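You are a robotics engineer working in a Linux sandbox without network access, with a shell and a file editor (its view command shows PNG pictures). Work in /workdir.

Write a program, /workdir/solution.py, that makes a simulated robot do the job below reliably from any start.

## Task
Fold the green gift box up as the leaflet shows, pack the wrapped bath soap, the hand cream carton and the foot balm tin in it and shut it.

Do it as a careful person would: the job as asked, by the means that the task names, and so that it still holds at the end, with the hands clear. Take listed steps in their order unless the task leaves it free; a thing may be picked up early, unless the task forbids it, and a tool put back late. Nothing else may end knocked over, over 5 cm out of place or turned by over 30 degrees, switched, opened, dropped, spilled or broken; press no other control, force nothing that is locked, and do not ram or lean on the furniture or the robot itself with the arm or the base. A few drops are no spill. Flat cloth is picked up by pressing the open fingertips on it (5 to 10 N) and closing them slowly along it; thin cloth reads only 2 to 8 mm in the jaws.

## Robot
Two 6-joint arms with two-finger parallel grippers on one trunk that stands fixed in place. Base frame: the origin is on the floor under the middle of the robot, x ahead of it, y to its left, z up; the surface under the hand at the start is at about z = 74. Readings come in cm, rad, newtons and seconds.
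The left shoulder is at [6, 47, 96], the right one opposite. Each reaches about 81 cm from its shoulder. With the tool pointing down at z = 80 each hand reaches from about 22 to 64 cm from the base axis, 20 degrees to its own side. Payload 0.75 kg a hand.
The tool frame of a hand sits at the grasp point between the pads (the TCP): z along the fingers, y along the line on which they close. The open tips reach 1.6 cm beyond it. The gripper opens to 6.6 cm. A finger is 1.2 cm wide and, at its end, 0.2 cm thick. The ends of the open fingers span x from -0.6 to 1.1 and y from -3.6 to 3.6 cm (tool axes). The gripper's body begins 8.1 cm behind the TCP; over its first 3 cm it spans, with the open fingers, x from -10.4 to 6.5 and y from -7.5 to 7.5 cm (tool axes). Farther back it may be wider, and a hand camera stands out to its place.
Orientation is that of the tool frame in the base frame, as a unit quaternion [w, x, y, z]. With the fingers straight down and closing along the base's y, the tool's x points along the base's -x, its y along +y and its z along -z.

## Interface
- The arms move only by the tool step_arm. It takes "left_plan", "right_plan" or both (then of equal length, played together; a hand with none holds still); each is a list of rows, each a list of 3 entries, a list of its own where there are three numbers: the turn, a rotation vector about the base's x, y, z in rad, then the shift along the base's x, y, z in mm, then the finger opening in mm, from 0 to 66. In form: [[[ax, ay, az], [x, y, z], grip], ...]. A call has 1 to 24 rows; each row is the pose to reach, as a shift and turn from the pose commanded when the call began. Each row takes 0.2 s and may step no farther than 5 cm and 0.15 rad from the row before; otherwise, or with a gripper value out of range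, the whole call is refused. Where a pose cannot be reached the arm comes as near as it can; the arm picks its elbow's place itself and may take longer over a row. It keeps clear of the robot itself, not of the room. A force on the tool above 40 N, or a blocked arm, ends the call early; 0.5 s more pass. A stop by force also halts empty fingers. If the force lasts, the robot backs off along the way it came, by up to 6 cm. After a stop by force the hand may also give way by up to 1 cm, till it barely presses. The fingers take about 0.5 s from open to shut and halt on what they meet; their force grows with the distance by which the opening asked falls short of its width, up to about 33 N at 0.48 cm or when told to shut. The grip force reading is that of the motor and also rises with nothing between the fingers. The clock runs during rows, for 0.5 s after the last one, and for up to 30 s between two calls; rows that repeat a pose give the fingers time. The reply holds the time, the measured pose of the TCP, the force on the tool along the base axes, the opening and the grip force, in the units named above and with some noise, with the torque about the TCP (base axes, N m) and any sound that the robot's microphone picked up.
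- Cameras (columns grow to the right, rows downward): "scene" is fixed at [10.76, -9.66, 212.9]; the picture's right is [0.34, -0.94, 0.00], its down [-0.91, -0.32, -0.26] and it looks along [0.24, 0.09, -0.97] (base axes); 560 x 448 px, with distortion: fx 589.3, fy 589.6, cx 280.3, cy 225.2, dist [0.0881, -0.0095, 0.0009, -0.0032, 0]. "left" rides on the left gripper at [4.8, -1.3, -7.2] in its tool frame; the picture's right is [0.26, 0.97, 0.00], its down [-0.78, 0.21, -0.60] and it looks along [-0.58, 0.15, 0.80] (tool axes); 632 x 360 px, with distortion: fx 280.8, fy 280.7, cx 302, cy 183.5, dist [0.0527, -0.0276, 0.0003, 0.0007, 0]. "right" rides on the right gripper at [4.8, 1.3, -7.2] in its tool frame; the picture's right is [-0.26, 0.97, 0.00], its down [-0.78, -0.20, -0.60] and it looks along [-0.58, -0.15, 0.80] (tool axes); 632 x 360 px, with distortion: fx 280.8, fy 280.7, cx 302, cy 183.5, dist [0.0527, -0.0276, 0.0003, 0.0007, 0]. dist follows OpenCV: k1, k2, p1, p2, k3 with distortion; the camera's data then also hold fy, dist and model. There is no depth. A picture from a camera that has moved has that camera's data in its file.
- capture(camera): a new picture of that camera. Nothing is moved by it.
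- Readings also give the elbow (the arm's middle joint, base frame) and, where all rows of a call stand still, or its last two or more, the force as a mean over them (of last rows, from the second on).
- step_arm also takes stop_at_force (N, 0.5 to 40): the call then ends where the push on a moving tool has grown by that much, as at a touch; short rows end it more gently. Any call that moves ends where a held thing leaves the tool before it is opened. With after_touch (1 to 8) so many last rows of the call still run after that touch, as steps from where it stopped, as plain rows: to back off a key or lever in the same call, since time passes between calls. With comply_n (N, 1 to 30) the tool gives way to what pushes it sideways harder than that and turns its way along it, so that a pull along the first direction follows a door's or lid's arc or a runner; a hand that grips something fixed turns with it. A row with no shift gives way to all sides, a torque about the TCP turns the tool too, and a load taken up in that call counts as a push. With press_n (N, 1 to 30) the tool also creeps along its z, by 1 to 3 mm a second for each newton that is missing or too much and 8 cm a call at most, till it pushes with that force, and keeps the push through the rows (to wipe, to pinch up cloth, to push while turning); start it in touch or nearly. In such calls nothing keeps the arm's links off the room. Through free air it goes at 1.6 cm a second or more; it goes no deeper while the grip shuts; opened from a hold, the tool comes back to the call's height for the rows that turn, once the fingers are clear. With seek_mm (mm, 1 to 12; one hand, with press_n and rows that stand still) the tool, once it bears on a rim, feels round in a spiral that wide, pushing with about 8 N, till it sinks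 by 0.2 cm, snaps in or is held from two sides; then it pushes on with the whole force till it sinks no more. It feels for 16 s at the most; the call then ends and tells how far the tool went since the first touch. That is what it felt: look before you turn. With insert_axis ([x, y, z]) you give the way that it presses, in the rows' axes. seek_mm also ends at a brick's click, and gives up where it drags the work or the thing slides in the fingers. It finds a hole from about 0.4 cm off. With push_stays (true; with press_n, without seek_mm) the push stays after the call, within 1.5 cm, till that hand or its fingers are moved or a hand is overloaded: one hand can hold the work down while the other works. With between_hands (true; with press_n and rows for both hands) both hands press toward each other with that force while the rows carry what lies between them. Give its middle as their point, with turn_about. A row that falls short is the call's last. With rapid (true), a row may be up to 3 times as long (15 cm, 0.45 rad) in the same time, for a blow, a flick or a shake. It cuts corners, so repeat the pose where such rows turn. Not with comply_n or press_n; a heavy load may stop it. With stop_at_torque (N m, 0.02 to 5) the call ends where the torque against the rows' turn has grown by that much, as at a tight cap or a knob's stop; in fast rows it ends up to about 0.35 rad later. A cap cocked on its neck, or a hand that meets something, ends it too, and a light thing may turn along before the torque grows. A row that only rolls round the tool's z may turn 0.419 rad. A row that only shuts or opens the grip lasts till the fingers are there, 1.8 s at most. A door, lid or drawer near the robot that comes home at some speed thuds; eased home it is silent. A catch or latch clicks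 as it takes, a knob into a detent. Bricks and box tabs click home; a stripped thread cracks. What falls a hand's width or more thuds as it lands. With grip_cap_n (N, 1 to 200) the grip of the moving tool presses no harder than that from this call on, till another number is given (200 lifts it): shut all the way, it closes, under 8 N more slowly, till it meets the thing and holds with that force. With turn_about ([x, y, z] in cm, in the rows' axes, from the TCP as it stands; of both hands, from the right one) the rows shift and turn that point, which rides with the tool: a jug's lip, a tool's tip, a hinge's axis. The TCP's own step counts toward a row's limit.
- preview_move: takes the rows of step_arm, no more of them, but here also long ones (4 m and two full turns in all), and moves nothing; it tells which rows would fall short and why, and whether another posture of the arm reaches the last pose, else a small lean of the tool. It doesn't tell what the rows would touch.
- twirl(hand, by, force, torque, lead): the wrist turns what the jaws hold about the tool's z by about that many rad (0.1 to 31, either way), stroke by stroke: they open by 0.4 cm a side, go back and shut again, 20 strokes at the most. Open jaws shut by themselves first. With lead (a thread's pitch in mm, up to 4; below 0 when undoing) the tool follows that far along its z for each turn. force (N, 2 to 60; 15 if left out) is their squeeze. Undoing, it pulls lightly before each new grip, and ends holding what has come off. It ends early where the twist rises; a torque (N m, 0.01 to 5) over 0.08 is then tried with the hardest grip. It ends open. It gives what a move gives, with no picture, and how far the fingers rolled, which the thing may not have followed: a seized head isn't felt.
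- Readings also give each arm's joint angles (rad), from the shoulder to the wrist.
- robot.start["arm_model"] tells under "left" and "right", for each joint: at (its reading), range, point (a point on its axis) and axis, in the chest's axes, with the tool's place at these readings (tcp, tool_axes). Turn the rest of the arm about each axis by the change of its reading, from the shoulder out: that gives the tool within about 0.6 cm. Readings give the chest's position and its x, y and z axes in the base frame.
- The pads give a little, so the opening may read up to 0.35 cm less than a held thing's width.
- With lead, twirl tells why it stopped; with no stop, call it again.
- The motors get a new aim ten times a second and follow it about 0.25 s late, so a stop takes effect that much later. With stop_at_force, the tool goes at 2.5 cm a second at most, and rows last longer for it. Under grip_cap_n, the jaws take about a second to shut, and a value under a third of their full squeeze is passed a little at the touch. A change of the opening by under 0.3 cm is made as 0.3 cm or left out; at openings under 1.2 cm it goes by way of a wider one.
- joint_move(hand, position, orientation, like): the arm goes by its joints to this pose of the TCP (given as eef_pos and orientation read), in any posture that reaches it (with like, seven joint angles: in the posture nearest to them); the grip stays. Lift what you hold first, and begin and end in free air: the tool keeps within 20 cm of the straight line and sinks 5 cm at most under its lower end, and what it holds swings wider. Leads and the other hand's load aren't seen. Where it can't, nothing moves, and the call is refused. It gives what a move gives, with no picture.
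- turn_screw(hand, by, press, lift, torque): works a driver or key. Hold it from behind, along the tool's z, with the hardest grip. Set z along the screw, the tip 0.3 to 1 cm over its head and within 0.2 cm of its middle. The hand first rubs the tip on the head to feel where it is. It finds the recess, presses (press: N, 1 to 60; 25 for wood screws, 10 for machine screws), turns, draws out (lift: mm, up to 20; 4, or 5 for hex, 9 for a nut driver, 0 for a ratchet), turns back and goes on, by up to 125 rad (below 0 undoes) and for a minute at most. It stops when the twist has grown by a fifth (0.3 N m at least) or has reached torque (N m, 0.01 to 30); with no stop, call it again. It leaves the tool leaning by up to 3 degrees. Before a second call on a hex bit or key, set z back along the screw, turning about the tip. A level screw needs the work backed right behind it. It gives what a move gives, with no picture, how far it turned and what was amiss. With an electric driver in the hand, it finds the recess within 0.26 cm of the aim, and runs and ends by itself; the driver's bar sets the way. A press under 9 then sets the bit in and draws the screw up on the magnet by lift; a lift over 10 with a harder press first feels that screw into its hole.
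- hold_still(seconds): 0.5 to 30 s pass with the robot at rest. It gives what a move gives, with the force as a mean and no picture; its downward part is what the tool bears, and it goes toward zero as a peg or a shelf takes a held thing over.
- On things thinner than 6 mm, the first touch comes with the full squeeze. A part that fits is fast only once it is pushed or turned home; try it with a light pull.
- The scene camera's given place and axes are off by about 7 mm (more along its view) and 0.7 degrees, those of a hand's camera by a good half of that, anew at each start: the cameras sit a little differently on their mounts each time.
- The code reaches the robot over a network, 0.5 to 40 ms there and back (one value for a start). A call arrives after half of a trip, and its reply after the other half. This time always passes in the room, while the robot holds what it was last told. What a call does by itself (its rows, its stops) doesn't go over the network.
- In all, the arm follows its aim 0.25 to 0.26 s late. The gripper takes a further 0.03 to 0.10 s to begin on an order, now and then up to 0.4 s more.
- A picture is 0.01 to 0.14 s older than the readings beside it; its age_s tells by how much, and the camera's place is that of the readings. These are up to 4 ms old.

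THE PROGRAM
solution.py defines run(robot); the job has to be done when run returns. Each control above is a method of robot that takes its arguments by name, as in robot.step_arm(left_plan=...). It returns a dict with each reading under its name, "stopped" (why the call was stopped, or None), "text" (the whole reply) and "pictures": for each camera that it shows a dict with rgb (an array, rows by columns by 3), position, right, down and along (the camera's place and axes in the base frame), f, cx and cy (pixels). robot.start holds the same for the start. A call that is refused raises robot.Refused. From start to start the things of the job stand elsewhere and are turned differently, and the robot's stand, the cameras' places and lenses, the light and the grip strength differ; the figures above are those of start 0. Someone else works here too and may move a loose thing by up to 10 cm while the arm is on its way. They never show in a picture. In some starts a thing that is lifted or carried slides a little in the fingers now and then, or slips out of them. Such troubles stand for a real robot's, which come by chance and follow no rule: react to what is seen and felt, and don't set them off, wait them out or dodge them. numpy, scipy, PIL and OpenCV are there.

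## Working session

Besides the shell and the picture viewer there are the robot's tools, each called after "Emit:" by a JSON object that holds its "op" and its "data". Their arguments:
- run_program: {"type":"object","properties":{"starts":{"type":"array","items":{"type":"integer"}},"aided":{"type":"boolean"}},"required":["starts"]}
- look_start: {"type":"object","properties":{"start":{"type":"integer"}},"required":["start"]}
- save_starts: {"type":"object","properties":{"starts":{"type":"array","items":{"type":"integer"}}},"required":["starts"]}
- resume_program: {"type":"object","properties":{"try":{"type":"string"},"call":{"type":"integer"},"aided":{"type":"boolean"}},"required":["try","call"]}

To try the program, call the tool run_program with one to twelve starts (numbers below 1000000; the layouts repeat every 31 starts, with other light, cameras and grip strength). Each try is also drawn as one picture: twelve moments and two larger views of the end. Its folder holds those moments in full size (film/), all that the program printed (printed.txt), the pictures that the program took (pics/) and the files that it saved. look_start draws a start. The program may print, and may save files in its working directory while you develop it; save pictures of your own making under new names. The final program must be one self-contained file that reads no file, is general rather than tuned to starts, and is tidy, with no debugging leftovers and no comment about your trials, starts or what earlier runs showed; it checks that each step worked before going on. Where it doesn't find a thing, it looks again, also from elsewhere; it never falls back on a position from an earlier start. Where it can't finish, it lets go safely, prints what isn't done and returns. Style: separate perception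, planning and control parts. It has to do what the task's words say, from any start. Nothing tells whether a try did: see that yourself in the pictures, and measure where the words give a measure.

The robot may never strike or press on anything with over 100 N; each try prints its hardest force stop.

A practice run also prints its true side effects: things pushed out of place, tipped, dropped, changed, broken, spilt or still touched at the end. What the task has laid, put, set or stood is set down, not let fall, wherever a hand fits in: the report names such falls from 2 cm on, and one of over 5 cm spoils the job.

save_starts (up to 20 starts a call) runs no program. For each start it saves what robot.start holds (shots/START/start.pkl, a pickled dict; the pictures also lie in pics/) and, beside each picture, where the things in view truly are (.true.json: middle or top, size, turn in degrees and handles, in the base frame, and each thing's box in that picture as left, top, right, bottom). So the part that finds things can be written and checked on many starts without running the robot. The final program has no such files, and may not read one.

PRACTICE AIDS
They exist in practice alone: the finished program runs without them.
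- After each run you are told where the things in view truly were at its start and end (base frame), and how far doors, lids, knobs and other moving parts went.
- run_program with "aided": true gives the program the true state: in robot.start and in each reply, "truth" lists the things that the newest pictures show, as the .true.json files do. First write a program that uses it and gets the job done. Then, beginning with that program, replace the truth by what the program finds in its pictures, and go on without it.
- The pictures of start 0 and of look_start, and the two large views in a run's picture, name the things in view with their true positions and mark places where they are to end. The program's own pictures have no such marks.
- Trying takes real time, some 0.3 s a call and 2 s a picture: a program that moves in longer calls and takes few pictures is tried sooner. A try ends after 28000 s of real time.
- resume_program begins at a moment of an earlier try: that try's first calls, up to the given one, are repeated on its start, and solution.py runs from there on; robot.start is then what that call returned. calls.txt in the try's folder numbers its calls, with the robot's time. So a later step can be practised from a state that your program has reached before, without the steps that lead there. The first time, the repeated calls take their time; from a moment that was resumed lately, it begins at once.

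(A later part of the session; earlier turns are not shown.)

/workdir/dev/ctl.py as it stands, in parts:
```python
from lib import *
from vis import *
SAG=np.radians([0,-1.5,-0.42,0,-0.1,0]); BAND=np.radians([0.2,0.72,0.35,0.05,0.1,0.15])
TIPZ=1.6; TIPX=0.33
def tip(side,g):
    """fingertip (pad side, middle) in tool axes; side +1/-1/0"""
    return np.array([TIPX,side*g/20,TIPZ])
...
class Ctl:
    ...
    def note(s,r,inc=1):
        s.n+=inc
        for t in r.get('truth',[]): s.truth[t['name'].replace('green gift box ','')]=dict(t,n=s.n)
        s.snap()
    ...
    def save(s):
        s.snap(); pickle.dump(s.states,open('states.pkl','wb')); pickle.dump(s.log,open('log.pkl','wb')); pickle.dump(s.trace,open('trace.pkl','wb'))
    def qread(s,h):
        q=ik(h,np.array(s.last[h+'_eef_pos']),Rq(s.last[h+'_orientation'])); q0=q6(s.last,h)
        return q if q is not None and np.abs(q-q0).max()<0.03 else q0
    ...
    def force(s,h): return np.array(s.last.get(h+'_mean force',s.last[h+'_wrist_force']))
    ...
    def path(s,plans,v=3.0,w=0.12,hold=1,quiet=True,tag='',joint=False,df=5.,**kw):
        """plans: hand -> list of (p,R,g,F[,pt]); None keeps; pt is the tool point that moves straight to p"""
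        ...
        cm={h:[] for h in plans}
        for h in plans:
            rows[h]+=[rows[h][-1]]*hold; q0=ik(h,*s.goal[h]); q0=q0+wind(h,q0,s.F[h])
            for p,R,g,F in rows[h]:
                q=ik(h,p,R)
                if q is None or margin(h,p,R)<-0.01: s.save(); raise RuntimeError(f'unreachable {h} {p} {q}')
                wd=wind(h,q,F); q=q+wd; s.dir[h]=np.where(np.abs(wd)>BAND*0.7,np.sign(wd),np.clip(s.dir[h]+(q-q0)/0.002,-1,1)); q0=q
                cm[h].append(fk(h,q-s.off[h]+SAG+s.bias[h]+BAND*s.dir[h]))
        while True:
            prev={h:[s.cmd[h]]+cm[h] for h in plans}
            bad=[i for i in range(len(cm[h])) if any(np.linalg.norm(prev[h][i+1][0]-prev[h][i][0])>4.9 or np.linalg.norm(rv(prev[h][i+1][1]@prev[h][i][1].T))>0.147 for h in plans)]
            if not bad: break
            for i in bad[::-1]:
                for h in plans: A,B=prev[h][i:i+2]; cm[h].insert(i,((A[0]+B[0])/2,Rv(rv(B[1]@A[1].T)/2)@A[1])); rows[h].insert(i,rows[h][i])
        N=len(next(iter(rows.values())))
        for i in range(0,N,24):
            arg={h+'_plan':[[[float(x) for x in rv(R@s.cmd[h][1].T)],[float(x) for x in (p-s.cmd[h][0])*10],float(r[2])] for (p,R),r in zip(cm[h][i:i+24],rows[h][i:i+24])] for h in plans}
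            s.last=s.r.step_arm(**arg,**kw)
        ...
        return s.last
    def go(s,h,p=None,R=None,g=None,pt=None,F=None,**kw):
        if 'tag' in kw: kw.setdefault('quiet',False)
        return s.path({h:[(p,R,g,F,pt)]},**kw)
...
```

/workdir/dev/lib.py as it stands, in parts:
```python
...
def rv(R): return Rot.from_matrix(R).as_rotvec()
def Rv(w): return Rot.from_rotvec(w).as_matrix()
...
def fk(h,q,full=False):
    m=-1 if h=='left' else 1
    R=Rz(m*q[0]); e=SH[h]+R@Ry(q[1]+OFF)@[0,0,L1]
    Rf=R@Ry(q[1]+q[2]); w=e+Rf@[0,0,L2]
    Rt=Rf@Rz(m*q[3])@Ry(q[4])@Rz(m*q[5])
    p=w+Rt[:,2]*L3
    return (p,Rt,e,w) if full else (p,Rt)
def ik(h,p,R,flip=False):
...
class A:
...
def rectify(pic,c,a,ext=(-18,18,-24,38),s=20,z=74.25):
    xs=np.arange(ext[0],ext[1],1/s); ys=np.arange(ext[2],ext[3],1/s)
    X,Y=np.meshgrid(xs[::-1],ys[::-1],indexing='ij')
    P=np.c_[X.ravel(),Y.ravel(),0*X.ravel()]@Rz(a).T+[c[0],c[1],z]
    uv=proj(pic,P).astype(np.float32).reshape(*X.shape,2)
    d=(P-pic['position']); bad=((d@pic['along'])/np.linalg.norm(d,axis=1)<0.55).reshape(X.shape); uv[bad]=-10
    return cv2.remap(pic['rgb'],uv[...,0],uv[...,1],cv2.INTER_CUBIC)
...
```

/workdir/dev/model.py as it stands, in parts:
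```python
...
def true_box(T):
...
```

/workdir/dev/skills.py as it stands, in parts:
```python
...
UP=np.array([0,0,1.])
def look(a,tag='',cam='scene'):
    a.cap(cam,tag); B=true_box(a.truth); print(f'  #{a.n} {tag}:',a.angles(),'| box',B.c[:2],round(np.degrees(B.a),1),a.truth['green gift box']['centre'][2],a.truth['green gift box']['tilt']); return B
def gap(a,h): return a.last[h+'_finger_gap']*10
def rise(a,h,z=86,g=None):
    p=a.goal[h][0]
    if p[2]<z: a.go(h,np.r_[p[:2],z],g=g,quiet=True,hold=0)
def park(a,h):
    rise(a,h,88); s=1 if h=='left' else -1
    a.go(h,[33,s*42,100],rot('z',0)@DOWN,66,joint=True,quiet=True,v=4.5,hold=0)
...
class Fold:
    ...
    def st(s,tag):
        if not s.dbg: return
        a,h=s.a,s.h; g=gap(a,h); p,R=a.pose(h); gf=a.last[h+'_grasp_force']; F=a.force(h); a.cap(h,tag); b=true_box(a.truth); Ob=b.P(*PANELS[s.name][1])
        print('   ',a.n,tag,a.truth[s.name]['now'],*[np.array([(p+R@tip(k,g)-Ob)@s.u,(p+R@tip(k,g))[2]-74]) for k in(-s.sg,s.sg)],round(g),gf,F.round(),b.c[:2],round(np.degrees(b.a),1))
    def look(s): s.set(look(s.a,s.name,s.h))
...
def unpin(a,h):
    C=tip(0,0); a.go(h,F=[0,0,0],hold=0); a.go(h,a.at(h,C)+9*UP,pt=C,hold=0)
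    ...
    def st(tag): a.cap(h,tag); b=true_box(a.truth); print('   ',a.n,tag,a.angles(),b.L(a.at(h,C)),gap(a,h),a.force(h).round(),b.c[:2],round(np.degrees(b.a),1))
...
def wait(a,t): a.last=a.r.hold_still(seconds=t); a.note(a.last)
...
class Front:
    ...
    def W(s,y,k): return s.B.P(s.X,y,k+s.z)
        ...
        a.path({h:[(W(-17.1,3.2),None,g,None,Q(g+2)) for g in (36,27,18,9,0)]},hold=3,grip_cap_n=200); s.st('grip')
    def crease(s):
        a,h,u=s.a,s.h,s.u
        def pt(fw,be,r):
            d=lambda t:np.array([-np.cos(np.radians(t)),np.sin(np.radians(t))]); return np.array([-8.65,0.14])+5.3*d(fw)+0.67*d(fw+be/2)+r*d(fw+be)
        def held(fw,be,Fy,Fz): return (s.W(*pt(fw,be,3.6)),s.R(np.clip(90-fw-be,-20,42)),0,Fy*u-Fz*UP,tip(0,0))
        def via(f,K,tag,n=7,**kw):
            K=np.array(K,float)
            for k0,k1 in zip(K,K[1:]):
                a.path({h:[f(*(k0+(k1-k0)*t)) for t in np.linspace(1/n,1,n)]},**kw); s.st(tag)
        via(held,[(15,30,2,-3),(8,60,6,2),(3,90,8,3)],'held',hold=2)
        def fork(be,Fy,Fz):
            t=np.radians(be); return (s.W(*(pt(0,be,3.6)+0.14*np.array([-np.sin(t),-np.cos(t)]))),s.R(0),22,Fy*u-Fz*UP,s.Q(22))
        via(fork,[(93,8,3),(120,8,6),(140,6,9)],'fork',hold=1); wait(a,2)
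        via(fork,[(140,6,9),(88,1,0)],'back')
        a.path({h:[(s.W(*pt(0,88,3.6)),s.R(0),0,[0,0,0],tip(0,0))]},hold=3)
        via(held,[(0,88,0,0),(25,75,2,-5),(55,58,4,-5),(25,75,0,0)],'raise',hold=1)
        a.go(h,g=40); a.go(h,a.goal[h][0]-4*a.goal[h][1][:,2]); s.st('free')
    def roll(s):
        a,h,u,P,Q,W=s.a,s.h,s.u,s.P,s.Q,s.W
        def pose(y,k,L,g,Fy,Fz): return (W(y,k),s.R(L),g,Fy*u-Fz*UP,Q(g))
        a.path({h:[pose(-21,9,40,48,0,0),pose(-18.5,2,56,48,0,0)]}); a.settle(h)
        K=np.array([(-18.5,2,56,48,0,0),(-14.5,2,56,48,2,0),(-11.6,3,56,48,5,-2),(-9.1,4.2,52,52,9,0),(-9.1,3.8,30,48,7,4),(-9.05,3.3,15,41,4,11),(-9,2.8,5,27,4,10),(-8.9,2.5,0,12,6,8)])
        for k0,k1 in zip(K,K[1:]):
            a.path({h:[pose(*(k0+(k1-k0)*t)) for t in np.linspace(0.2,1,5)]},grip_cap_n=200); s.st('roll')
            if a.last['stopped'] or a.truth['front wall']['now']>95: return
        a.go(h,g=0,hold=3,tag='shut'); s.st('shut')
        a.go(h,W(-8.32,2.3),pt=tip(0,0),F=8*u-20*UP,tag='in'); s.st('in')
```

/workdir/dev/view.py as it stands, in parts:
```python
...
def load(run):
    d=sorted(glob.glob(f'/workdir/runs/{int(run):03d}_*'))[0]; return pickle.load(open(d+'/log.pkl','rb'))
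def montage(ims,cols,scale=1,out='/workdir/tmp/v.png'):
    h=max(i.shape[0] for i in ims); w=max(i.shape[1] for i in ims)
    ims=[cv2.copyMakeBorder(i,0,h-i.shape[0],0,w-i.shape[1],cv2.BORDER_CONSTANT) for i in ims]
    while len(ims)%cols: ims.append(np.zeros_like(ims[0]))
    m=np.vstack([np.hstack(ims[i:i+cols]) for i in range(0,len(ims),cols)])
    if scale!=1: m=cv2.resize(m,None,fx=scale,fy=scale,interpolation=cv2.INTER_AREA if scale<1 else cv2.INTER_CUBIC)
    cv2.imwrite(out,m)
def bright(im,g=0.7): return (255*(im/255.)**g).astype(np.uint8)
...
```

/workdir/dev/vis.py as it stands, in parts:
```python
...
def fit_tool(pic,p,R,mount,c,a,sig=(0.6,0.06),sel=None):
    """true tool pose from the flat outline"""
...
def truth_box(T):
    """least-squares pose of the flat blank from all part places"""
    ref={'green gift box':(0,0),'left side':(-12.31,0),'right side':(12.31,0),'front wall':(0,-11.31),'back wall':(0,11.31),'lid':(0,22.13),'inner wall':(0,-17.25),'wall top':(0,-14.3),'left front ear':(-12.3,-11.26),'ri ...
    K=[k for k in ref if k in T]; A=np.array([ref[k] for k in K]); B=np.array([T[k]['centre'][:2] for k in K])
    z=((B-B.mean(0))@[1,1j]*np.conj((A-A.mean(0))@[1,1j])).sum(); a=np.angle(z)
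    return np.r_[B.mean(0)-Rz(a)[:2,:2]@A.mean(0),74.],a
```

```bash
cd /workdir; cat dev/vis.py dev/view.py; ls runs | tail -20
```

```text
from lib import *
from scipy.optimize import least_squares
from scipy.ndimage import map_coordinates, gaussian_filter
MOUNT={'left':(np.array([4.83,-1.28,-7.2]),np.array([[0.2563,-0.7757,-0.5768],[0.9666,0.2057,0.1528],[0.0002,-0.5967,0.8025]]))}
MOUNT['right']=(MOUNT['left'][0]*[1,-1,1],MOUNT['left'][1]*np.outer([1,-1,1],[-1,1,1]))
def mkcam(pic,p,C):
    d={k:pic[k] for k in('f','fy','cx','cy','dist','rgb')}; d.update(position=p,right=C[:,0],down=C[:,1],along=C[:,2]); return d
def finger_pts(gap):
    A0=np.array([-0.14,-0.05,1.61]);A1=np.array([-1.38,0.29,-1.9]);B0=np.array([0.81,0.23,1.61]);B1=np.array([1.44,1.45,-1.4]);T=np.array([0.81,-0.04,1.61])
    cen=(A0+A1+B0+B1)/4; P=[];D=[];O=[]; o=np.array([0,gap/2,0])
    for sg in(1,-1):
        S=np.array([1,sg,1])
        for a,b,ts in [(A0,A1,np.linspace(0.06,0.95,10)),(B0,B1,np.linspace(0.06,0.8,10)),(A0,T,np.linspace(0.25,0.75,4))]:
            for t in ts: P.append((a+(b-a)*t+o)*S); D.append((b-a)*S); O.append((cen+o)*S)
    return np.array(P),np.array(D),np.array(O)
def calib_mount(h,pics,gap=6.6):
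    t0,C0=MOUNT[h]; x=np.zeros(6); P,D,O=finger_pts(gap); SIG=np.r_[[0.35]*3,[0.004]*3]
    G=[gaussian_filter(p['rgb'].astype(float).max(2),0.8) for p in pics]
    cam=lambda x:mkcam(pics[0],t0+x[:3],Rv(x[3:])@C0)
    for rng in [28,20,10,5,3,3]:
        c=cam(x); u=proj(c,P); t=proj(c,P+0.01*D)-u; n=np.c_[t[:,1],-t[:,0]]; n/=np.linalg.norm(n,axis=1)[:,None]; n*=np.sign(((u-proj(c,O))*n).sum(1))[:,None]
        k=np.arange(-rng,rng+0.01,0.5); Q=u[:,None]+k[None,:,None]*n[:,None]; M=[]
        for g in G:
            v=map_coordinates(g,[Q[...,1],Q[...,0]],order=1,mode='nearest'); gr=v[:,2:]-v[:,:-2]; j=(gr/(v[:,1:-1]+20)).argmax(1)
            ww=np.clip(gr,0,None)**2*(np.abs(np.arange(gr.shape[1])[None]-j[:,None]-0.5)<4)
            M.append((u+((ww*k[1:-1]).sum(1)/(ww.sum(1)+1e-9))[:,None]*n,gr[np.arange(len(j)),j]>5))
        r=least_squares(lambda x:np.concatenate([((proj(cam(x),P)-q)*n).sum(1)*w/0.5 for q,w in M]+[x/SIG]),x,loss='soft_l1',f_scale=2,x_scale=SIG); x=r.x
    return t0+x[:3],Rv(x[3:])@C0,np.median(np.abs(r.fun))*0.5
half=[(0,-19.65),(3.4,-19.65),None,(3.9,-19.9),(6.8,-19.9),None,(7.3,-19.65),(8.75,-19.65),(9.15,-14.6),None,(10,-14.2),(13.75,-14.2),(14.75,-12.4),(14.75,-8.6),None,(14.95,-8.3),(14.95,8.3),None,(14.75,8.6),(14.75,12.4),(13.75,14.2),(11.5,14.2),None,(12,16.6),(13,18.3),(13.55,19.5),(13.55,28.1),(9.4,29.6),None,(8.6,30.6),(7.35,34.87),(0,34.87)]
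def _outline():
    P=[];N=[]
    for a,b in zip(half,half[1:]):
        if not(a and b): continue
        a=np.array(a);b=np.array(b);L=np.linalg.norm(b-a); d=(b-a)/L
        for t in np.arange(0.35,L-0.3,0.5):
            for s in(1,-1): P.append(np.r_[(a+d*t)*[s,1],0.13]); N.append([d[1]*s,-d[0],0])
    return np.array(P),np.array(N)
OP,ON=_outline()
def green(rgb):
    f=cv2.GaussianBlur(rgb.astype(np.float32),(0,0),0.7); return (f[...,1]-f[...,0])/(f[...,1]+f[...,0]+10)
def fit_tool(pic,p,R,mount,c,a,sig=(0.6,0.06),sel=None):
    """true tool pose from the flat outline"""
    G=green(pic['rgb']); P,N=(OP,ON) if sel is None else (OP[sel(OP)],ON[sel(OP)])
    P0=P@Rz(a).T+[c[0],c[1],74]; Nw=N@Rz(a).T; h,w=G.shape; S=np.r_[[sig[0]]*3,[sig[1]]*3]
    def cam(x): Rt=Rv(x[3:])@R; return mkcam(pic,p+x[:3]+Rt@mount[0],Rt@mount[1])
    x=np.zeros(6)
    for rng in [30,20,10,5,3,3]:
        cc=cam(x); Pw=P0+np.outer(np.sign(((P0-cc['position'])*Nw).sum(1)),[0,0,0.13])
        u=proj(cc,Pw); t=proj(cc,Pw+0.01*np.cross([0,0,1],Nw))-u; n=np.c_[t[:,1],-t[:,0]]; n/=np.linalg.norm(n,axis=1)[:,None]; n*=np.sign(((proj(cc,Pw+0.01*Nw)-u)*n).sum(1))[:,None]
        d=Pw-cc['position']; ok=(u[:,0]>3)&(u[:,0]<w-4)&(u[:,1]>3)&(u[:,1]<h-4)&(d@cc['along']/np.linalg.norm(d,axis=1)>0.55)
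        k=np.arange(-rng-3,rng+3.01,0.5); Q=u[:,None]+k[None,:,None]*n[:,None]
        g=map_coordinates(G,[Q[...,1],Q[...,0]],order=1,mode='nearest')
        sc=np.minimum(g[:,:-12],-g[:,12:]); gr=g[:,5:-7]-g[:,7:-5]; j=(gr*(sc>0.07)).argmax(1); I=np.arange(len(u)); ok&=sc[I,j]>0.07
        ww=np.clip(gr,0,None)**2*(np.abs(np.arange(gr.shape[1])[None]-j[:,None])<4)
        q=u+((ww*k[6:-6]).sum(1)/(ww.sum(1)+1e-9))[:,None]*n
        if ok.sum()<10: return None
        fs=max(rng/5,0.7)
        def res(x):
            e=((proj(cam(x),Pw[ok])-q[ok])*n[ok]).sum(1)/fs; return np.r_[np.sign(e)*np.sqrt(np.log1p(e*e))*0.5,x/S]
        r=least_squares(res,x,x_scale=S); x=r.x
    sd=np.sqrt(np.diag(np.linalg.inv(r.jac.T@r.jac)))
    return dict(x=x,sd=sd,n=ok.sum(),e=np.median(np.abs(((proj(cam(x),Pw[ok])-q[ok])*n[ok]).sum(1))),cam=cam(x),pts=Pw[ok])
def truth_box(T):
    """least-squares pose of the flat blank from all part places"""
    ref={'green gift box':(0,0),'left side':(-12.31,0),'right side':(12.31,0),'front wall':(0,-11.31),'back wall':(0,11.31),'lid':(0,22.13),'inner wall':(0,-17.25),'wall top':(0,-14.3),'left front ear':(-12.3,-11.26),'right front ear':(12.3,-11.26),'left back ear':(-12.3,11.26),'right back ear':(12.3,11.26)}
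    K=[k for k in ref if k in T]; A=np.array([ref[k] for k in K]); B=np.array([T[k]['centre'][:2] for k in K])
    z=((B-B.mean(0))@[1,1j]*np.conj((A-A.mean(0))@[1,1j])).sum(); a=np.angle(z)
    return np.r_[B.mean(0)-Rz(a)[:2,:2]@A.mean(0),74.],a
import sys,pickle,cv2,numpy as np,glob
def load(run):
    d=sorted(glob.glob(f'/workdir/runs/{int(run):03d}_*'))[0]; return pickle.load(open(d+'/log.pkl','rb'))
def montage(ims,cols,scale=1,out='/workdir/tmp/v.png'):
    h=max(i.shape[0] for i in ims); w=max(i.shape[1] for i in ims)
    ims=[cv2.copyMakeBorder(i,0,h-i.shape[0],0,w-i.shape[1],cv2.BORDER_CONSTANT) for i in ims]
    while len(ims)%cols: ims.append(np.zeros_like(ims[0]))
    m=np.vstack([np.hstack(ims[i:i+cols]) for i in range(0,len(ims),cols)])
    if scale!=1: m=cv2.resize(m,None,fx=scale,fy=scale,interpolation=cv2.INTER_AREA if scale<1 else cv2.INTER_CUBIC)
    cv2.imwrite(out,m)
def bright(im,g=0.7): return (255*(im/255.)**g).astype(np.uint8)
if __name__=='__main__':
    L=load(sys.argv[1]); sel=eval(sys.argv[2]) if len(sys.argv)>2 else None
    cols=int(sys.argv[3]) if len(sys.argv)>3 else 3; sc=float(sys.argv[4]) if len(sys.argv)>4 else 1
    ims=[]
    for i,e in enumerate(L):
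        if sel is not None and i not in sel: continue
        im=e['pic']['rgb'][:,:,::-1]
        if e['cam']!='scene': im=im[::-1,::-1]
        im=bright(im.copy()); cv2.putText(im,f"{i} #{e['n']} {e['cam']} {e['tag']}",(4,18),0,0.6,(0,255,255),2); ims.append(im)
    montage(ims,cols,sc)
029_start26
030_start26
031_start26
032_start26
033_start26
034_start26
035_start26
036_start26
037_start26
038_start26
039_start26
040_start26
041_start26
042_start26
043_start26
044_start26
045_start26
046_start26
047_start26
048_start26
```

```bash
cd /workdir; ls start0/pics; cat runs/046_start26/printed.txt | tail -40; echo ------; cat runs/047_start26/printed.txt | tail -50; echo -----; cat runs/048_start26/printed.txt | tail -40
```

```text
000_left.json
000_left.png
000_right.json
000_right.png
000_scene.json
000_scene.png
  pin left (0, 3, 0, 30, 270, np.float64(-0.0)) [0.02 3.08 0.5 ] [ 3.7 -3.8 20.5]
    349 arc [0, 29, 30, 85, 84, 91, 90] [-17.2   4.8] [-11.1   7.1] 66 1.0 [-1. -9.  4.] [37.1  1.1] -0.0
    353 low [0, 11, 11, 85, 84, 91, 90] [-20.5   0.4] [-17.2   3.4] 45 0.1 [ 2.  2. -4.] [37.1  1.1] 0.1
    356 grip [12, 19, 17, 85, 84, 91, 90] [-16.5   3.8] [-16.3   3.9] 2 24.6 [ 1. -1.  1.] [37.1  1.1] 0.1
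    358 held [12, 27, 28, 85, 84, 91, 90] [-15.6   4.5] [-15.4   4.5] 2 24.9 [-2. -5.  3.] [36.9  1. ] -0.7
    360 held [5, 53, 35, 85, 84, 91, 90] [-14.2   4.2] [-14.    4.2] 2 25.4 [-1. -7.  4.] [36.9  1. ] -0.7
    362 held [0, 80, 33, 85, 84, 91, 90] [-13.    3.6] [-12.8   3.5] 2 25.1 [ -4. -10.  11.] [36.9  1. ] -0.7
    364 held [37, 46, 17, 85, 84, 91, 90] [-12.5   7. ] [-12.3   6.9] 2 25.5 [ 4.  4. -5.] [36.9  1. ] -0.7
    366 held [64, 29, 11, 85, 84, 91, 90] [-10.3   8.5] [-10.1   8.5] 2 25.0 [-2. -7. -5.] [36.9  1. ] -0.7
    370 free [29, 30, 12, 85, 84, 91, 90] [-17.7  10.1] [-13.9  11.1] 40 0.0 [-0.  1. -2.] [36.8  0.9] -1.1
    374 up [51, 53, 19, 85, 84, 91, 90] [-13.3   4.2] [-10.   8.] 50 0.0 [-2. -4.  2.] [36.8  0.9] -1.1
    376 roll [62, 62, 22, 85, 84, 91, 90] [-11.   4.] [-7.4  7.9] 53 0.0 [-2. -4.  2.] [36.8  0.9] -1.1
    378 roll [70, 75, 27, 85, 84, 91, 92] [-9.9  3. ] [-6.   6.3] 51 2.1 [-3. -5.  5.] [36.8  1. ] -1.1
    380 roll [75, 75, 40, 92, 92, 99, 100] [-9.6  3. ] [-5.5  5.1] 46 2.7 [ 1. -2. 14.] [36.8  1. ] -1.1
    382 roll [82, 29, 94, 90, 92, 96, 100] [-9.2  3.3] [-5.5  4.5] 39 12.6 [-2. -4. 22.] [36.8  1. ] -1.1
    384 roll [87, 14, 112, 86, 92, 91, 100] [-9.   3.6] [-5.4  4.1] 36 22.1 [-4. -5. 24.] [36.8  1. ] -1.1
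    386 roll [90, 15, 115, 85, 92, 90, 99] [-8.8  3.6] [-5.5  3.7] 33 19.8 [-4. -4. 21.] [36.8  1. ] -1.2
#387 shut r d[0. 0. 0.] r[0. 0. 0.] F[-3. -5. 17.] g0.83/24.9 ['stopped in row 4 (right hand): the held thing left the tool; the commanded pose is now the']
    388 shut [90, 63, 117, 88, 88, 90, 90] [-8.7  2.2] [-7.9  2.2] 8 24.9 [-3. -5. 17.] [36.8  1. ] -1.1
#389 in r d[-0.17  0.53 -0.25] r[ 0.4 -0.  -0.1] F[ -2. -10.   7.] g0.83/25.1 
    390 in [90, 62, 117, 88, 88, 90, 90] [-8.7  2.2] [-7.9  2.2] 8 25.1 [ -2. -10.   7.] [37.   1.5] -0.7
    392 open [89, 57, 100, 87, 87, 90, 90] [-9.   2.3] [-6.5  2.4] 26 0.4 [ 3.  5. -1.] [37.   0.9] 0.0
------
    358 held [13, 27, 27, 85, 84, 91, 90] [-15.6   4.5] [-15.4   4.6] 2 25.0 [-2. -6.  3.] [36.9  1. ] -0.5
    360 held [7, 56, 31, 85, 84, 91, 90] [-14.1   4.4] [-13.9   4.4] 2 24.9 [ -3. -10.   4.] [36.9  1. ] -0.5
    362 fork [6, 94, 28, 85, 84, 91, 90] [-12.3   3.5] [-10.    3.5] 23 1.8 [-1. -8.  3.] [36.9  1. ] -0.5
    364 fork [2, 117, 27, 85, 84, 91, 90] [-11.5   2.5] [-9.2  2.5] 22 0.9 [-2. -6.  4.] [36.9  1. ] -0.5
    367 back [6, 68, 14, 85, 84, 91, 90] [-14.3   4.1] [-12.1   4.1] 22 0.1 [ 4.  4. -2.] [36.9  1. ] -0.4
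    370 raise [42, 44, 11, 85, 84, 91, 90] [-12.3   7.2] [-12.1   7.1] 2 24.8 [-4. -4. -7.] [36.9  1. ] -0.5
    372 raise [67, 31, 8, 85, 84, 91, 90] [-9.6  9. ] [-9.4  8.9] 2 24.8 [-5. -7. -7.] [36.9  1. ] -0.4
    374 raise [31, 56, 12, 85, 84, 91, 90] [-12.8   6.3] [-12.6   6.3] 2 25.2 [ 3.  6. -3.] [36.9  1. ] -0.4
    377 free [31, 56, 12, 85, 84, 91, 90] [-14.5  10.5] [-10.6   9.8] 40 0.0 [-0. -0. -2.] [36.9  1. ] -0.4
    383 roll [36, 71, 13, 85, 84, 91, 90] [-14.3   2.3] [-11.6   6.3] 48 0.2 [-1. -2.  1.] [36.9  1.1] -0.5
    385 roll [55, 70, 15, 85, 84, 91, 90] [-11.2   3.6] [-8.5  7.6] 48 0.7 [-1. -4. -3.] [36.9  1.1] -0.5
    387 roll [91, 62, 14, 85, 85, 98, 97] [-8.7  4.4] [-5.5  8.6] 52 1.7 [-2. -5. -5.] [36.9  1.1] -0.4
    389 roll [90, 68, 15, 85, 85, 96, 97] [-8.8  3.9] [-4.6  6.3] 49 0.3 [-1. -4.  3.] [36.9  1.1] -0.4
    391 roll [88, 97, 29, 90, 90, 90, 90] [-9.2  2.5] [-5.2  3.5] 41 1.5 [-0. -2.  5.] [36.9  1.1] -0.4
#392  r d[0. 0. 0.] r[0. 0. 0.] F[-1.  1.  3.] g2.84/1.0 ['stopped in row 6 (right hand): the held thing left the tool; the commanded pose is now the']
    393 roll [89, 97, 52, 90, 90, 90, 90] [-9.   2.2] [-6.1  2.4] 28 1.0 [-1.  1.  3.] [36.9  1.1] -0.4
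    395 open [89, 97, 54, 90, 90, 90, 90] [-8.7  2.2] [-6.2  2.4] 26 3.8 [2. 1. 6.] [36.9  1. ] -0.4
-----
#396 pinch r d[0. 0. 0.] r[0. 0. 0.] F[-5. -9.  3.] g2.02/23.8 ['stopped in row 4 (right hand): the held thing left the tool; the commanded pose is now the']
stopped in row 4 (right hand): the held thing left the tool; the commanded pose is now the measured one
    397 pinch [89, 97, 63, 90, 90, 90, 90] [-8.8  2.3] [-6.8  2.3] 20 23.8 [-5. -9.  3.] [37.1  1.2] 0.1
#398 pinch r d[-0.53  0.6  -0.26] r[0.6 0.2 0.3] F[ 4.  4. -2.] g2.02/24.6 
stops so far: 1, the hardest at 40 N
    399 pinch [89, 96, 64, 90, 90, 90, 90] [-8.8  2.3] [-6.8  2.3] 20 24.6 [ 4.  4. -2.] [37.1  1.2] 0.0
#400 pinch r d[-0.58  0.81 -0.24] r[0.7 0.1 0.3] F[ 4.  5. -3.] g1.98/24.5 
stops so far: 1, the hardest at 40 N
    401 pinch [89, 96, 64, 90, 90, 90, 90] [-8.8  2.3] [-6.8  2.3] 20 24.5 [ 4.  5. -3.] [37.1  1.2] 0.0
#402 pinch r d[-0.59  0.81 -0.22] r[0.7 0.1 0.3] F[ 3.  3. -2.] g1.98/23.9 
stops so far: 1, the hardest at 40 N
    403 pinch [89, 96, 65, 90, 90, 90, 90] [-8.8  2.3] [-6.8  2.3] 20 23.9 [ 3.  3. -2.] [37.1  1.2] 0.0
    405 open [89, 96, 52, 90, 90, 90, 90] [-9.1  2.6] [-6.   2.6] 30 0.6 [ 3.  3. -1.] [37.2  0.6] 0.4
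  #410 end: fw=50 iw=35 lbe=92 lfe=88? ls=85 rbe=90 rfe=88 rs=84 wt=66 | box [37.2  0. ] 0.7 74.1 0
```

View /workdir/start0/pics/000_scene.png

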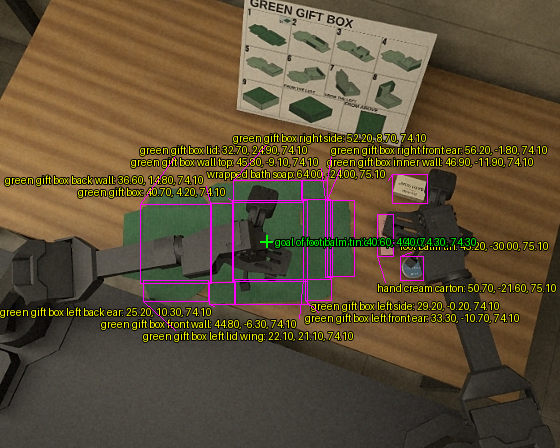

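```bash
cd /workdir; python3 - <<'E'
import re
s=open('dev/ctl.py').read()
old=s[s.index("        while True:\n            prev="):s.index("    def go(s,h")]
new='''        again=0
        while len(cm[h]):
            while True:
                prev={h:[s.cmd[h]]+cm[h] for h in cm}
                bad=[i for i in range(len(cm[h])) if any(np.linalg.norm(prev[h][i+1][0]-prev[h][i][0])>4.9 or np.linalg.norm(rv(prev[h][i+1][1]@prev[h][i][1].T))>0.147 for h in cm)]
                if not bad: break
                for i in bad[::-1]:
                    for h in cm: A,B=prev[h][i:i+2]; cm[h].insert(i,((A[0]+B[0])/2,Rv(rv(B[1]@A[1].T)/2)@A[1])); rows[h].insert(i,rows[h][i])
            arg={h+'_plan':[[[float(x) for x in rv(R@s.cmd[h][1].T)],[float(x) for x in (p-s.cmd[h][0])*10],float(r[2])] for (p,R),r in zip(cm[h][:24],rows[h][:24])] for h in cm}
            s.last=s.r.step_arm(**arg,**kw); k=min(24,len(cm[h])); text=s.last['text']
            slip=bool(s.last['stopped']) and 'held thing left' in text and again<6
            if slip: k=int(re.search(r'in row (\\d+)',text).group(1))-1; again+=1
            for h in cm:
                if k: s.cmd[h]=cm[h][k-1]; r=rows[h][k-1]; s.goal[h]=r[:2]; s.g[h]=r[2]; s.F[h]=r[3]
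                cm[h]=cm[h][k:]; rows[h]=rows[h][k:]
            extra=[l for l in text.split('\\n') if not l.startswith(('t:','left_','right_','chest','left joints','right joints','stops so'))]
            if slip:
                for o in H:
                    if o not in cm and s.F[o].any(): print('   other',s.force(o)); cm[o]=[s.cmd[o]]*len(cm[h]); rows[o]=[(*s.goal[o],s.g[o],s.F[o])]*len(cm[h])
                    s.cmd[o]=fk(o,s.qread(o)+SAG*REB)
            elif s.last['stopped'] or 'out of reach' in text:
                for h in cm: s.cmd[h]=fk(h,s.qread(h)+SAG); s.goal[h]=s.pose(h); s.bias[h][:]=0; s.F[h]=np.zeros(3)
            s.note(s.last)
            for h in plans: s.trace.append((s.n,h,ik(h,*s.cmd[h]),s.qread(h),s.dir[h].copy(),s.force(h)))
            if (not quiet and not cm[h]) or extra:
                for h in plans:
                    p,R=s.pose(h); print(f"#{s.n} {tag} {h[0]} d{p-s.goal[h][0]} r{np.degrees(rv(R@s.goal[h][1].T)).round(1)} F{s.force(h).round(0)} g{s.last[h+'_finger_gap']}/{s.last[h+'_grasp_force']}",[e[:90] for e in extra] or '')
            if s.last['stopped'] and not slip: break
        return s.last
'''
s=s.replace(old,new).replace("from vis import *\n","from vis import *\nimport re\nREB=1\n")
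open('dev/ctl.py','w').write(s)
s=open('dev/skills.py').read()
old=s[s.index("        via(held,[(15,30,2,-3)"):s.index("        via(held,[(0,88,0,0)")]
s=s.replace(old,"        via(held,[(15,30,2,-3),(8,60,6,2),(3,90,8,3),(0,top,10,3)],'held',hold=2); wait(a,2)\n").replace("def crease(s):","def crease(s,top=100):")
old=s[s.index("        K=np.array([(-18.5,2,56"):]
s=s.replace(old,'''        K=np.array([(-18.5,2,56,48,0,0),(-14.5,2,56,48,2,0),(-11.6,3,56,48,5,-2),(-9.1,4.2,52,52,9,0),(-9.1,3.8,30,48,7,4),(-9.05,3.3,15,41,4,9),(-9,2.6,5,27,4,6),(-9,2.2,-5,12,4,2)])
        for k0,k1 in zip(K,K[1:]):
            a.path({h:[pose(*(k0+(k1-k0)*t)) for t in np.linspace(0.2,1,5)]},grip_cap_n=200); s.st('roll')
            if a.last['stopped'] or a.truth['front wall']['now']>95: return
''')
open('dev/skills.py','w').write(s)
E
cat > solution.py <<'E'
import sys; sys.path.insert(0,'/workdir/dev')
from skills import *
def run(robot):
  a=Ctl(robot,('046',356)); h='right'
  try:
    B=true_box(a.truth); f=Front(a,B); u=f.u
    f.crease(); f.roll()
    for L in(-5,-12,-5,3,0):
        g=gap(a,h); a.go(h,f.W(-8.85+g/20,2.2),f.R(L),0,pt=tip(0,0),F=2*u-2*UP,hold=3,tag='pinch'); f.st('pinch')
    a.go(h,g=30,F=[0,0,0]); f.st('open'); rise(a,h,88); unpin(a,'left'); park(a,h); look(a,'end')
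  finally: a.save()
E
```

```text
(no output)
```

Emit:
{"op": "resume_program", "data": {"try": "046_start26", "call": 356, "aided": true}}

```text
start 26: the program ran to its end; ended at 599 s after 52 calls; force stops 0; side effects: none; picture: runs/049_start26/film.png
truly, at the start (base frame, cm): green gift box middle [43.5, 16.5, 74.1], turned 0.0 degrees; wrapped bath soap middle [48.9, -17.0, 75.1], turned -152.0 degrees; green gift box inside top [43.5, 16.7, 74.3], turned 0.0 degrees; hand cream carton middle [35.0, -32.4, 75.1], turned 73.0 degrees; foot balm tin middle [38.2, -21.6, 75.1], turned 2.0 degrees; green gift box left front ear middle [31.2, 5.3, 74.1], turned to -0.0 degrees (shut 90.0, open 0.0); green gift box left side middle [31.2, 16.6, 74.1], turned to 0.0 degrees (shut 90.0, open 0.0); green gift box front wall middle [43.5, 5.2, 74.1], turned to -0.0 degrees (shut 90.0, open 0.0); green gift box wall top middle [43.4, 2.2, 74.1], turned to -0.0 degrees (shut 90.0, open 0.0); green gift box inner wall middle [43.4, -0.8, 74.1], turned to -0.0 degrees (shut 90.0, open 0.0); green gift box left back ear middle [31.3, 27.9, 74.1], turned to 0.0 degrees (shut 90.0, open 0.0); green gift box back wall middle [43.6, 27.8, 74.1], turned to -0.0 degrees (shut 90.0, open 0.0); green gift box right front ear middle [55.8, 5.1, 74.1], turned to -0.0 degrees (shut 90.0, open 0.0); green gift box right side middle [55.9, 16.4, 74.1], turned to 0.0 degrees (shut 90.0, open 0.0); green gift box right back ear middle [55.9, 27.7, 74.1], turned to 0.0 degrees (shut 90.0, open 0.0); green gift box left lid wing middle [32.5, 39.1, 74.1], turned to 0.0 degrees (shut 90.0, open 0.0)
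truly, at the end (base frame, cm): green gift box middle [37.2, 1.3, 74.1], turned 0.0 degrees; wrapped bath soap middle [51.6, -31.6, 75.1], turned -90.0 degrees; green gift box inside top [37.2, 1.4, 74.3], turned 0.0 degrees; hand cream carton middle [35.0, -32.4, 75.1], turned 73.0 degrees; foot balm tin middle [43.9, -38.1, 75.1], turned 3.0 degrees; green gift box left back ear middle [30.2, 9.4, 77.1], turned to 92.2 degrees (shut 90.0, open 0.0); green gift box right side middle [47.1, 1.4, 76.8], turned to 84.5 degrees (shut 90.0, open 0.0); green gift box back wall middle [37.1, 12.6, 74.1], turned to 0.0 degrees (shut 90.0, open 0.0); green gift box inner wall middle [37.3, -8.1, 79.8], turned to 63.6 degrees (shut 90.0, open 0.0); green gift box left side middle [27.4, 1.2, 76.8], turned to 84.9 degrees (shut 90.0, open 0.0); green gift box right front ear middle [44.3, -7.1, 77.1], turned to 88.3 degrees (shut 90.0, open 0.0); green gift box front wall middle [37.3, -9.0, 76.2], turned to 51.6 degrees (shut 90.0, open 0.0); green gift box wall top middle [37.3, -10.6, 78.7], turned to 46.7 degrees (shut 90.0, open 0.0); green gift box lid middle [37.1, 23.4, 74.1], turned to 0.0 degrees (shut 90.0, open 0.0); green gift box right lid wing middle [48.3, 23.8, 74.2], turned to 0.1 degrees (shut 90.0, open 0.0); green gift box left lid wing middle [25.8, 23.7, 74.2], turned to 0.1 degrees (shut 90.0, open 0.0)
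truly, parts that move: green gift box left front ear turns from 90 (shut) to 0 (open) degrees: -0 at the start, -0 to 98.8 on the way, 88.4 at the end; green gift box left side turns from 90 (shut) to 0 (open) degrees: 0 at the start, 0 to 89 on the way, 84.9 at the end; green gift box front wall turns from 90 (shut) to 0 (open) degrees: -0 at the start, -0 to 91 on the way, 51.6 at the end; green gift box wall top turns from 90 (shut) to 0 (open) degrees: -0 at the start, -0 to 85.9 on the way, 46.7 at the end; green gift box inner wall turns from 90 (shut) to 0 (open) degrees: -0 at the start, -0 to 111.3 on the way, 63.6 at the end; green gift box left back ear turns from 90 (shut) to 0 (open) degrees: 0 at the start, 0 to 92.3 on the way, 92.2 at the end; green gift box back wall turns from 90 (shut) to 0 (open) degrees: -0 at the start, -0 to 2.1 on the way, 0 at the end; green gift box right front ear turns from 90 (shut) to 0 (open) degrees: -0 at the start, -0 to 97.9 on the way, 88.3 at the end
9  1. ] -0.4
    365 raise [42, 38, 16, 85, 84, 91, 90] [-12.4   7.4] [-12.2   7.4] 2 24.9 [-1. -4. -7.] [36.9  1. ] -0.5
    367 raise [65, 28, 12, 85, 84, 91, 90] [-9.8  9.2] [-9.6  9.1] 2 25.4 [-3. -7. -8.] [36.9  1. ] -0.5
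    369 raise [30, 48, 20, 85, 84, 91, 90] [-13.    6.5] [-12.7   6.5] 2 25.0 [ 4.  6. -3.] [36.9  1. ] -0.7
    372 free [30, 37, 14, 85, 84, 91, 90] [-14.5  10.6] [-10.6   9.9] 40 0.1 [ 0.  1. -3.] [36.9  1. ] -0.6
    378 roll [49, 43, 15, 85, 84, 91, 90] [-14.6   2.4] [-11.9   6.4] 48 0.1 [-3. -4.  4.] [36.9  1.1] -0.7
    380 roll [68, 48, 17, 85, 84, 91, 90] [-11.1   4. ] [-8.5  8. ] 48 0.1 [-0. -2. -1.] [36.9  1.1] -0.6
    382 roll [91, 37, 15, 85, 84, 94, 93] [-8.7  4.7] [-5.6  8.8] 52 2.0 [ 0. -6. -3.] [36.9  1.1] -0.6
    384 roll [91, 58, 21, 85, 84, 99, 98] [-8.7  4.1] [-4.5  6.6] 49 1.0 [-4. -7.  5.] [36.9  1.1] -0.6
    386 roll [87, 71, 52, 87, 87, 90, 90] [-9.2  2.9] [-5.2  4. ] 42 0.5 [-0. -2.  4.] [36.9  1.1] -0.6
   other [-0.7  0.7  3.6]
#387  r d[-0.73  0.24  0.09] r[ 0.   0.4 -0. ] F[-0. -0.  3.] g2.84/1.6 ['stopped in row 6 (right hand): the held thing left the tool; the commanded pose is now the']
    389 roll [88, 86, 65, 89, 89, 90, 90] [-8.8  2.4] [-6.1  2.6] 27 5.6 [-3. -5.  5.] [36.9  1.1] -0.5
    391 roll [90, 86, 77, 89, 89, 90, 90] [-8.7  2.4] [-6.8  2.3] 19 19.4 [-5. -6.  4.] [36.9  1.1] -0.5
#392 pinch r d[-0.65  0.12 -0.03] r[ 0.1  0.6 -0.4] F[-6. -8.  7.] g1.94/20.0 
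    393 pinch [90, 84, 79, 89, 89, 91, 91] [-8.7  2.4] [-6.8  2.2] 19 20.0 [-6. -8.  7.] [36.9  1.1] -0.5
#394 pinch r d[ 0.01 -0.22  0.13] r[ 0.   0.3 -1.1] F[ -8. -16.   9.] g1.15/25.1 
    395 pinch [90, 70, 110, 88, 88, 90, 90] [-9.1  2.6] [-7.9  2.4] 12 25.1 [ -8. -16.   9.] [37.3  1.5] 1.1
#396 pinch r d[-0.    0.28  0.08] r[ 0.4 -0.6 -0. ] F[5. 5. 1.] g0.9/19.1 
    397 pinch [90, 69, 111, 88, 88, 90, 90] [-8.8  2.4] [-7.9  2.4] 9 19.1 [5. 5. 1.] [37.3  1.5] 1.1
#398 pinch r d[-0.08  0.42  0.04] r[ 0.4 -0.9 -0.2] F[ 8.  9. -2.] g0.86/19.0 
    399 pinch [90, 69, 111, 88, 88, 90, 90] [-8.7  2.3] [-7.8  2.4] 9 19.0 [ 8.  9. -2.] [37.3  1.4] 0.8
#400 pinch r d[-0.23  0.32  0.04] r[ 0.6 -0.3 -0.1] F[-2. -2.  3.] g0.86/17.7 
    401 pinch [90, 72, 109, 88, 88, 90, 90] [-8.8  2.4] [-7.9  2.4] 9 17.7 [-2. -2.  3.] [37.2  1.4] 0.5
    403 open [90, 70, 109, 88, 88, 90, 90] [-10.4   2.1] [-7.3  2.1] 31 0.2 [ 1.  2. -1.] [37.2  1.4] 0.5
  #408 end: fw=52 iw=64 lbe=92 lfe=88? ls=85 rbe=90? rfe=88 rs=84 wt=47 | box [37.2  1.3] 0.4 74.1 0
```

```bash
cd /workdir; python3 - <<'E'
import sys; sys.path.insert(0,'dev')
from view import *
L=load(49)
print([(i,e['n'],e['tag']) for i,e in enumerate(L)][-12:])
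ims=[]
for i in [-8,-7,-3,-2]:
    e=L[i]; im=bright(e['pic']['rgb'][::-1,::-1,::-1].copy(),0.55); cv2.putText(im,f"{e['n']} {e['tag']}",(4,18),0,0.6,(0,255,255),2); ims.append(im)
montage(ims,2,1.2)
E
ls runs/ | head -30
```

```text
[(9, 382, 'roll'), (10, 384, 'roll'), (11, 386, 'roll'), (12, 389, 'roll'), (13, 391, 'roll'), (14, 393, 'pinch'), (15, 395, 'pinch'), (16, 397, 'pinch'), (17, 399, 'pinch'), (18, 401, 'pinch'), (19, 403, 'open'), (20, 408, 'end')]
002_start1
004_start0
005_start8
006_start14
007_start0
007_start11
008_start11
009_start22
010_start22
011_start22
012_start22
013_start22
014_start22
015_start22
016_start22
017_start22
018_start22
019_start22
020_start22
021_start22
022_start22
023_start8
024_start26
025_start26
026_start26
027_start26
028_start26
029_start26
030_start26
031_start26
```

View /workdir/tmp/v.png

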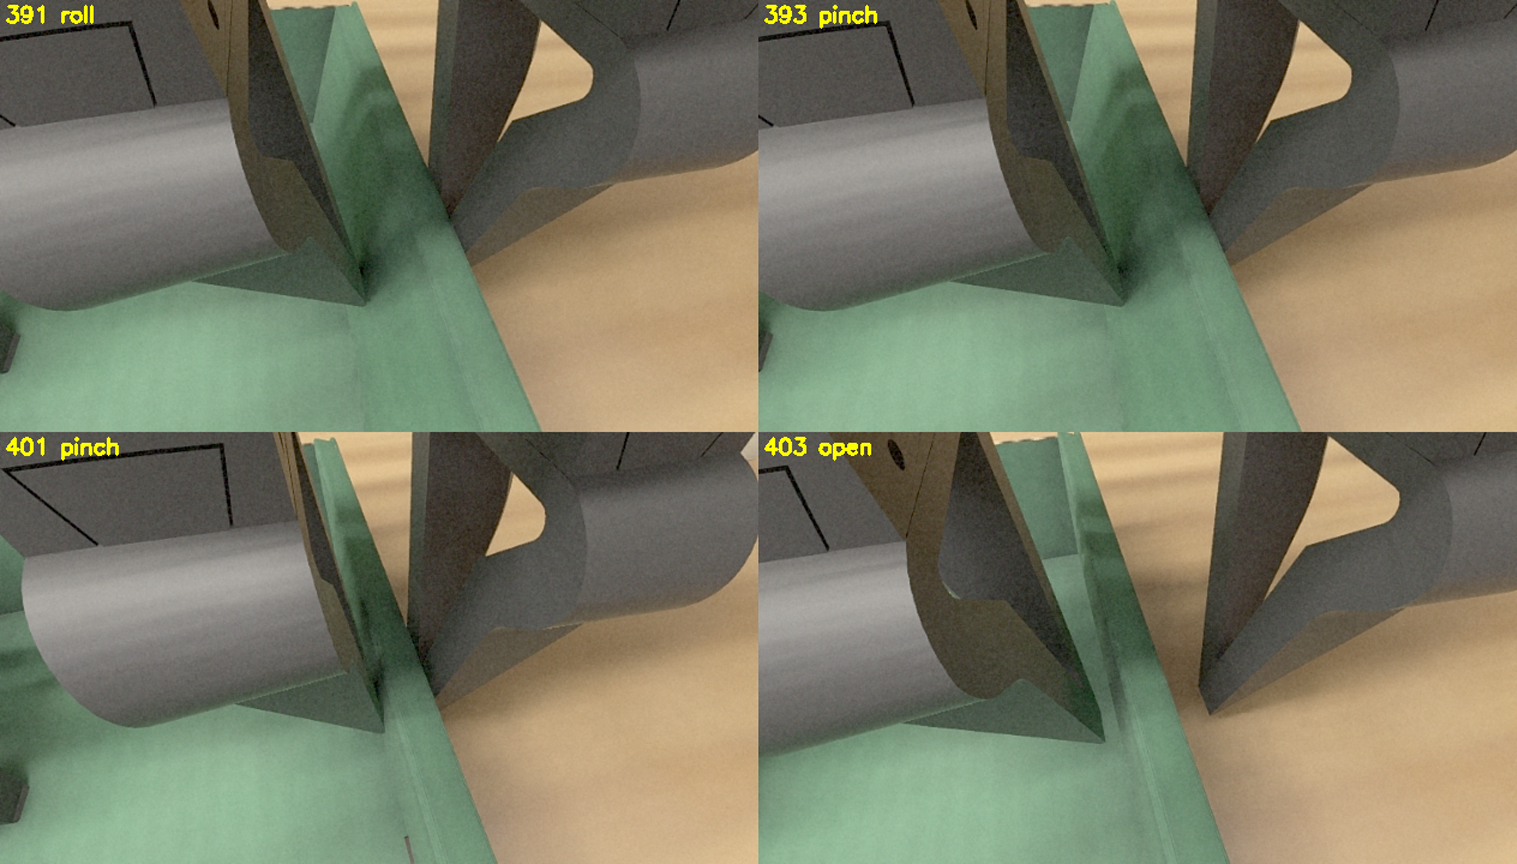

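```bash
cd /workdir; python3 - <<'E'
import sys; sys.path.insert(0,'dev')
from view import *
from skills import *
L=load(24)
ims=[]
for e in L:
    if e['tag']!='cal': continue
    h=e['cam']; c,ang=truth_box(e['truth'])
    st=pickle.loads(pickle.load(open('runs/024_start26/states.pkl','rb'))[36])
    m=st['mount'][h]; p,R=fk(h,e['q'][h]+st['off'][h])
    r=fit_tool(e['pic'],p,R,m,c,ang,sig=(0.4,0.02))
    if r is None: continue
    im=rectify(r['cam'],c,ang,ext=(-11,11,-21,-5),s=20,z=74.28)
    im=bright(im[:,:,::-1].copy(),0.6)
    for y in(-8.65,-8,-7,-20): 
        x=int((-5-y)*20); cv2.line(im,(x,0),(x,12),(0,0,255),1)
    ims.append(im)
print(len(ims)); montage(ims[:12],6,0.9)
E
```

```text
Traceback (most recent call last):
  File "<stdin>", line 10, in <module>
KeyError: 'scene'
```

View /workdir/tmp/v.png

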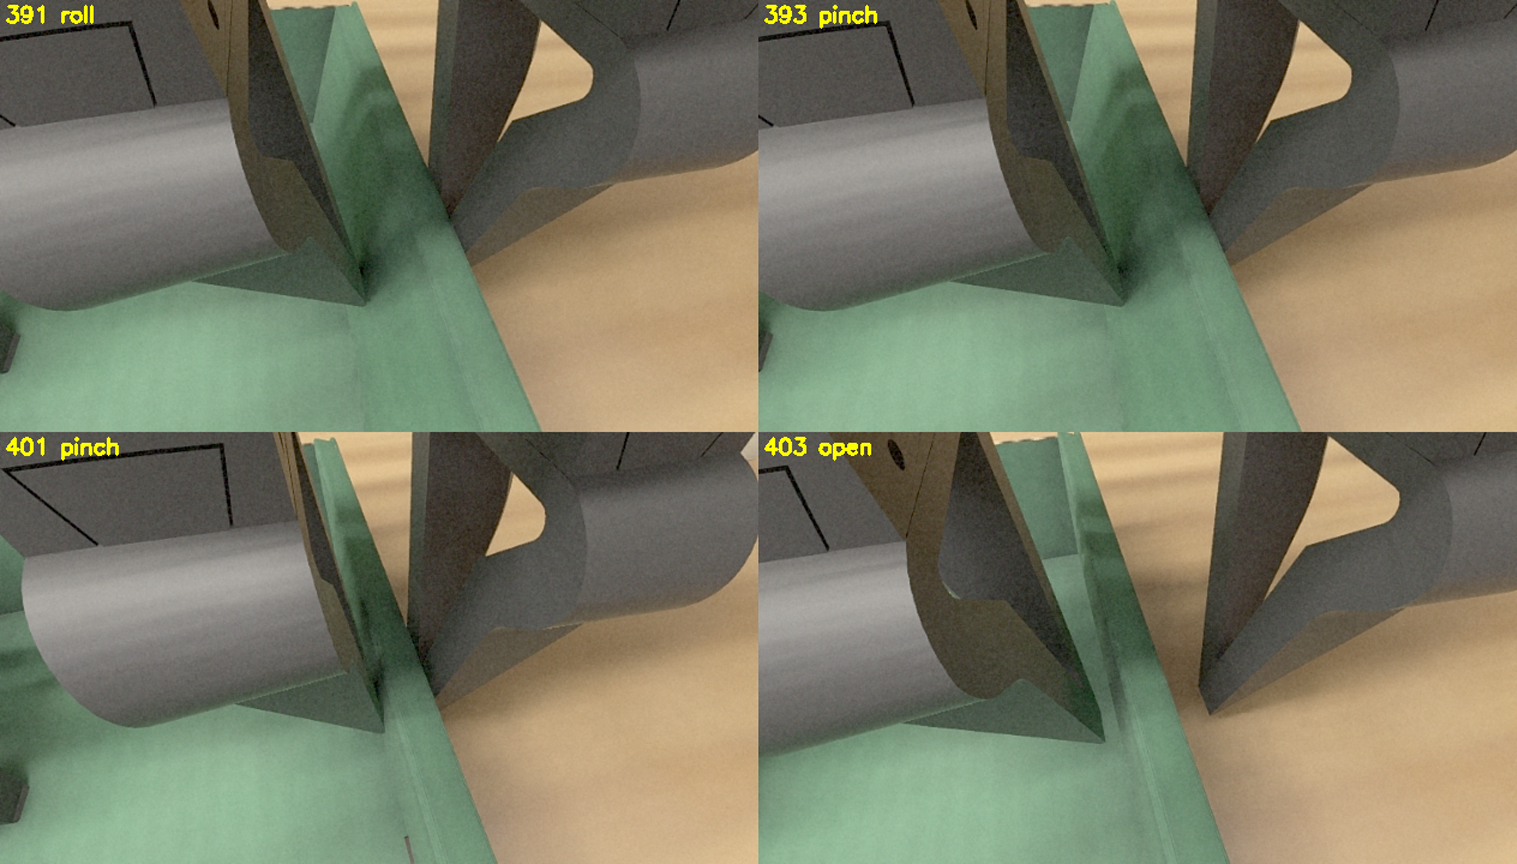

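```bash
cd /workdir; python3 - <<'E'
import sys; sys.path.insert(0,'dev')
from view import *
from skills import *
L=load(24)
ims=[]
for e in L:
    if e['tag']!='cal' or e['cam']=='scene': continue
    h=e['cam']; c,ang=truth_box(e['truth'])
    st=pickle.loads(pickle.load(open('runs/024_start26/states.pkl','rb'))[36])
    m=st['mount'][h]; p,R=fk(h,e['q'][h]+st['off'][h])
    r=fit_tool(e['pic'],p,R,m,c,ang,sig=(0.4,0.02))
    if r is None: continue
    im=rectify(r['cam'],c,ang,ext=(-11,0,-21,-5),s=30,z=74.28)
    im=bright(im[:,:,::-1].copy(),0.6)
    for y in(-8.65,-8,-7,-20): 
        x=int((-5-y)*30); cv2.line(im,(x,0),(x,22),(0,0,255),1)
    if (im.sum(2)>0).mean()>0.8: ims.append(im)
print(len(ims)); montage(ims[:6],3,1)
E
```

```text
7
```

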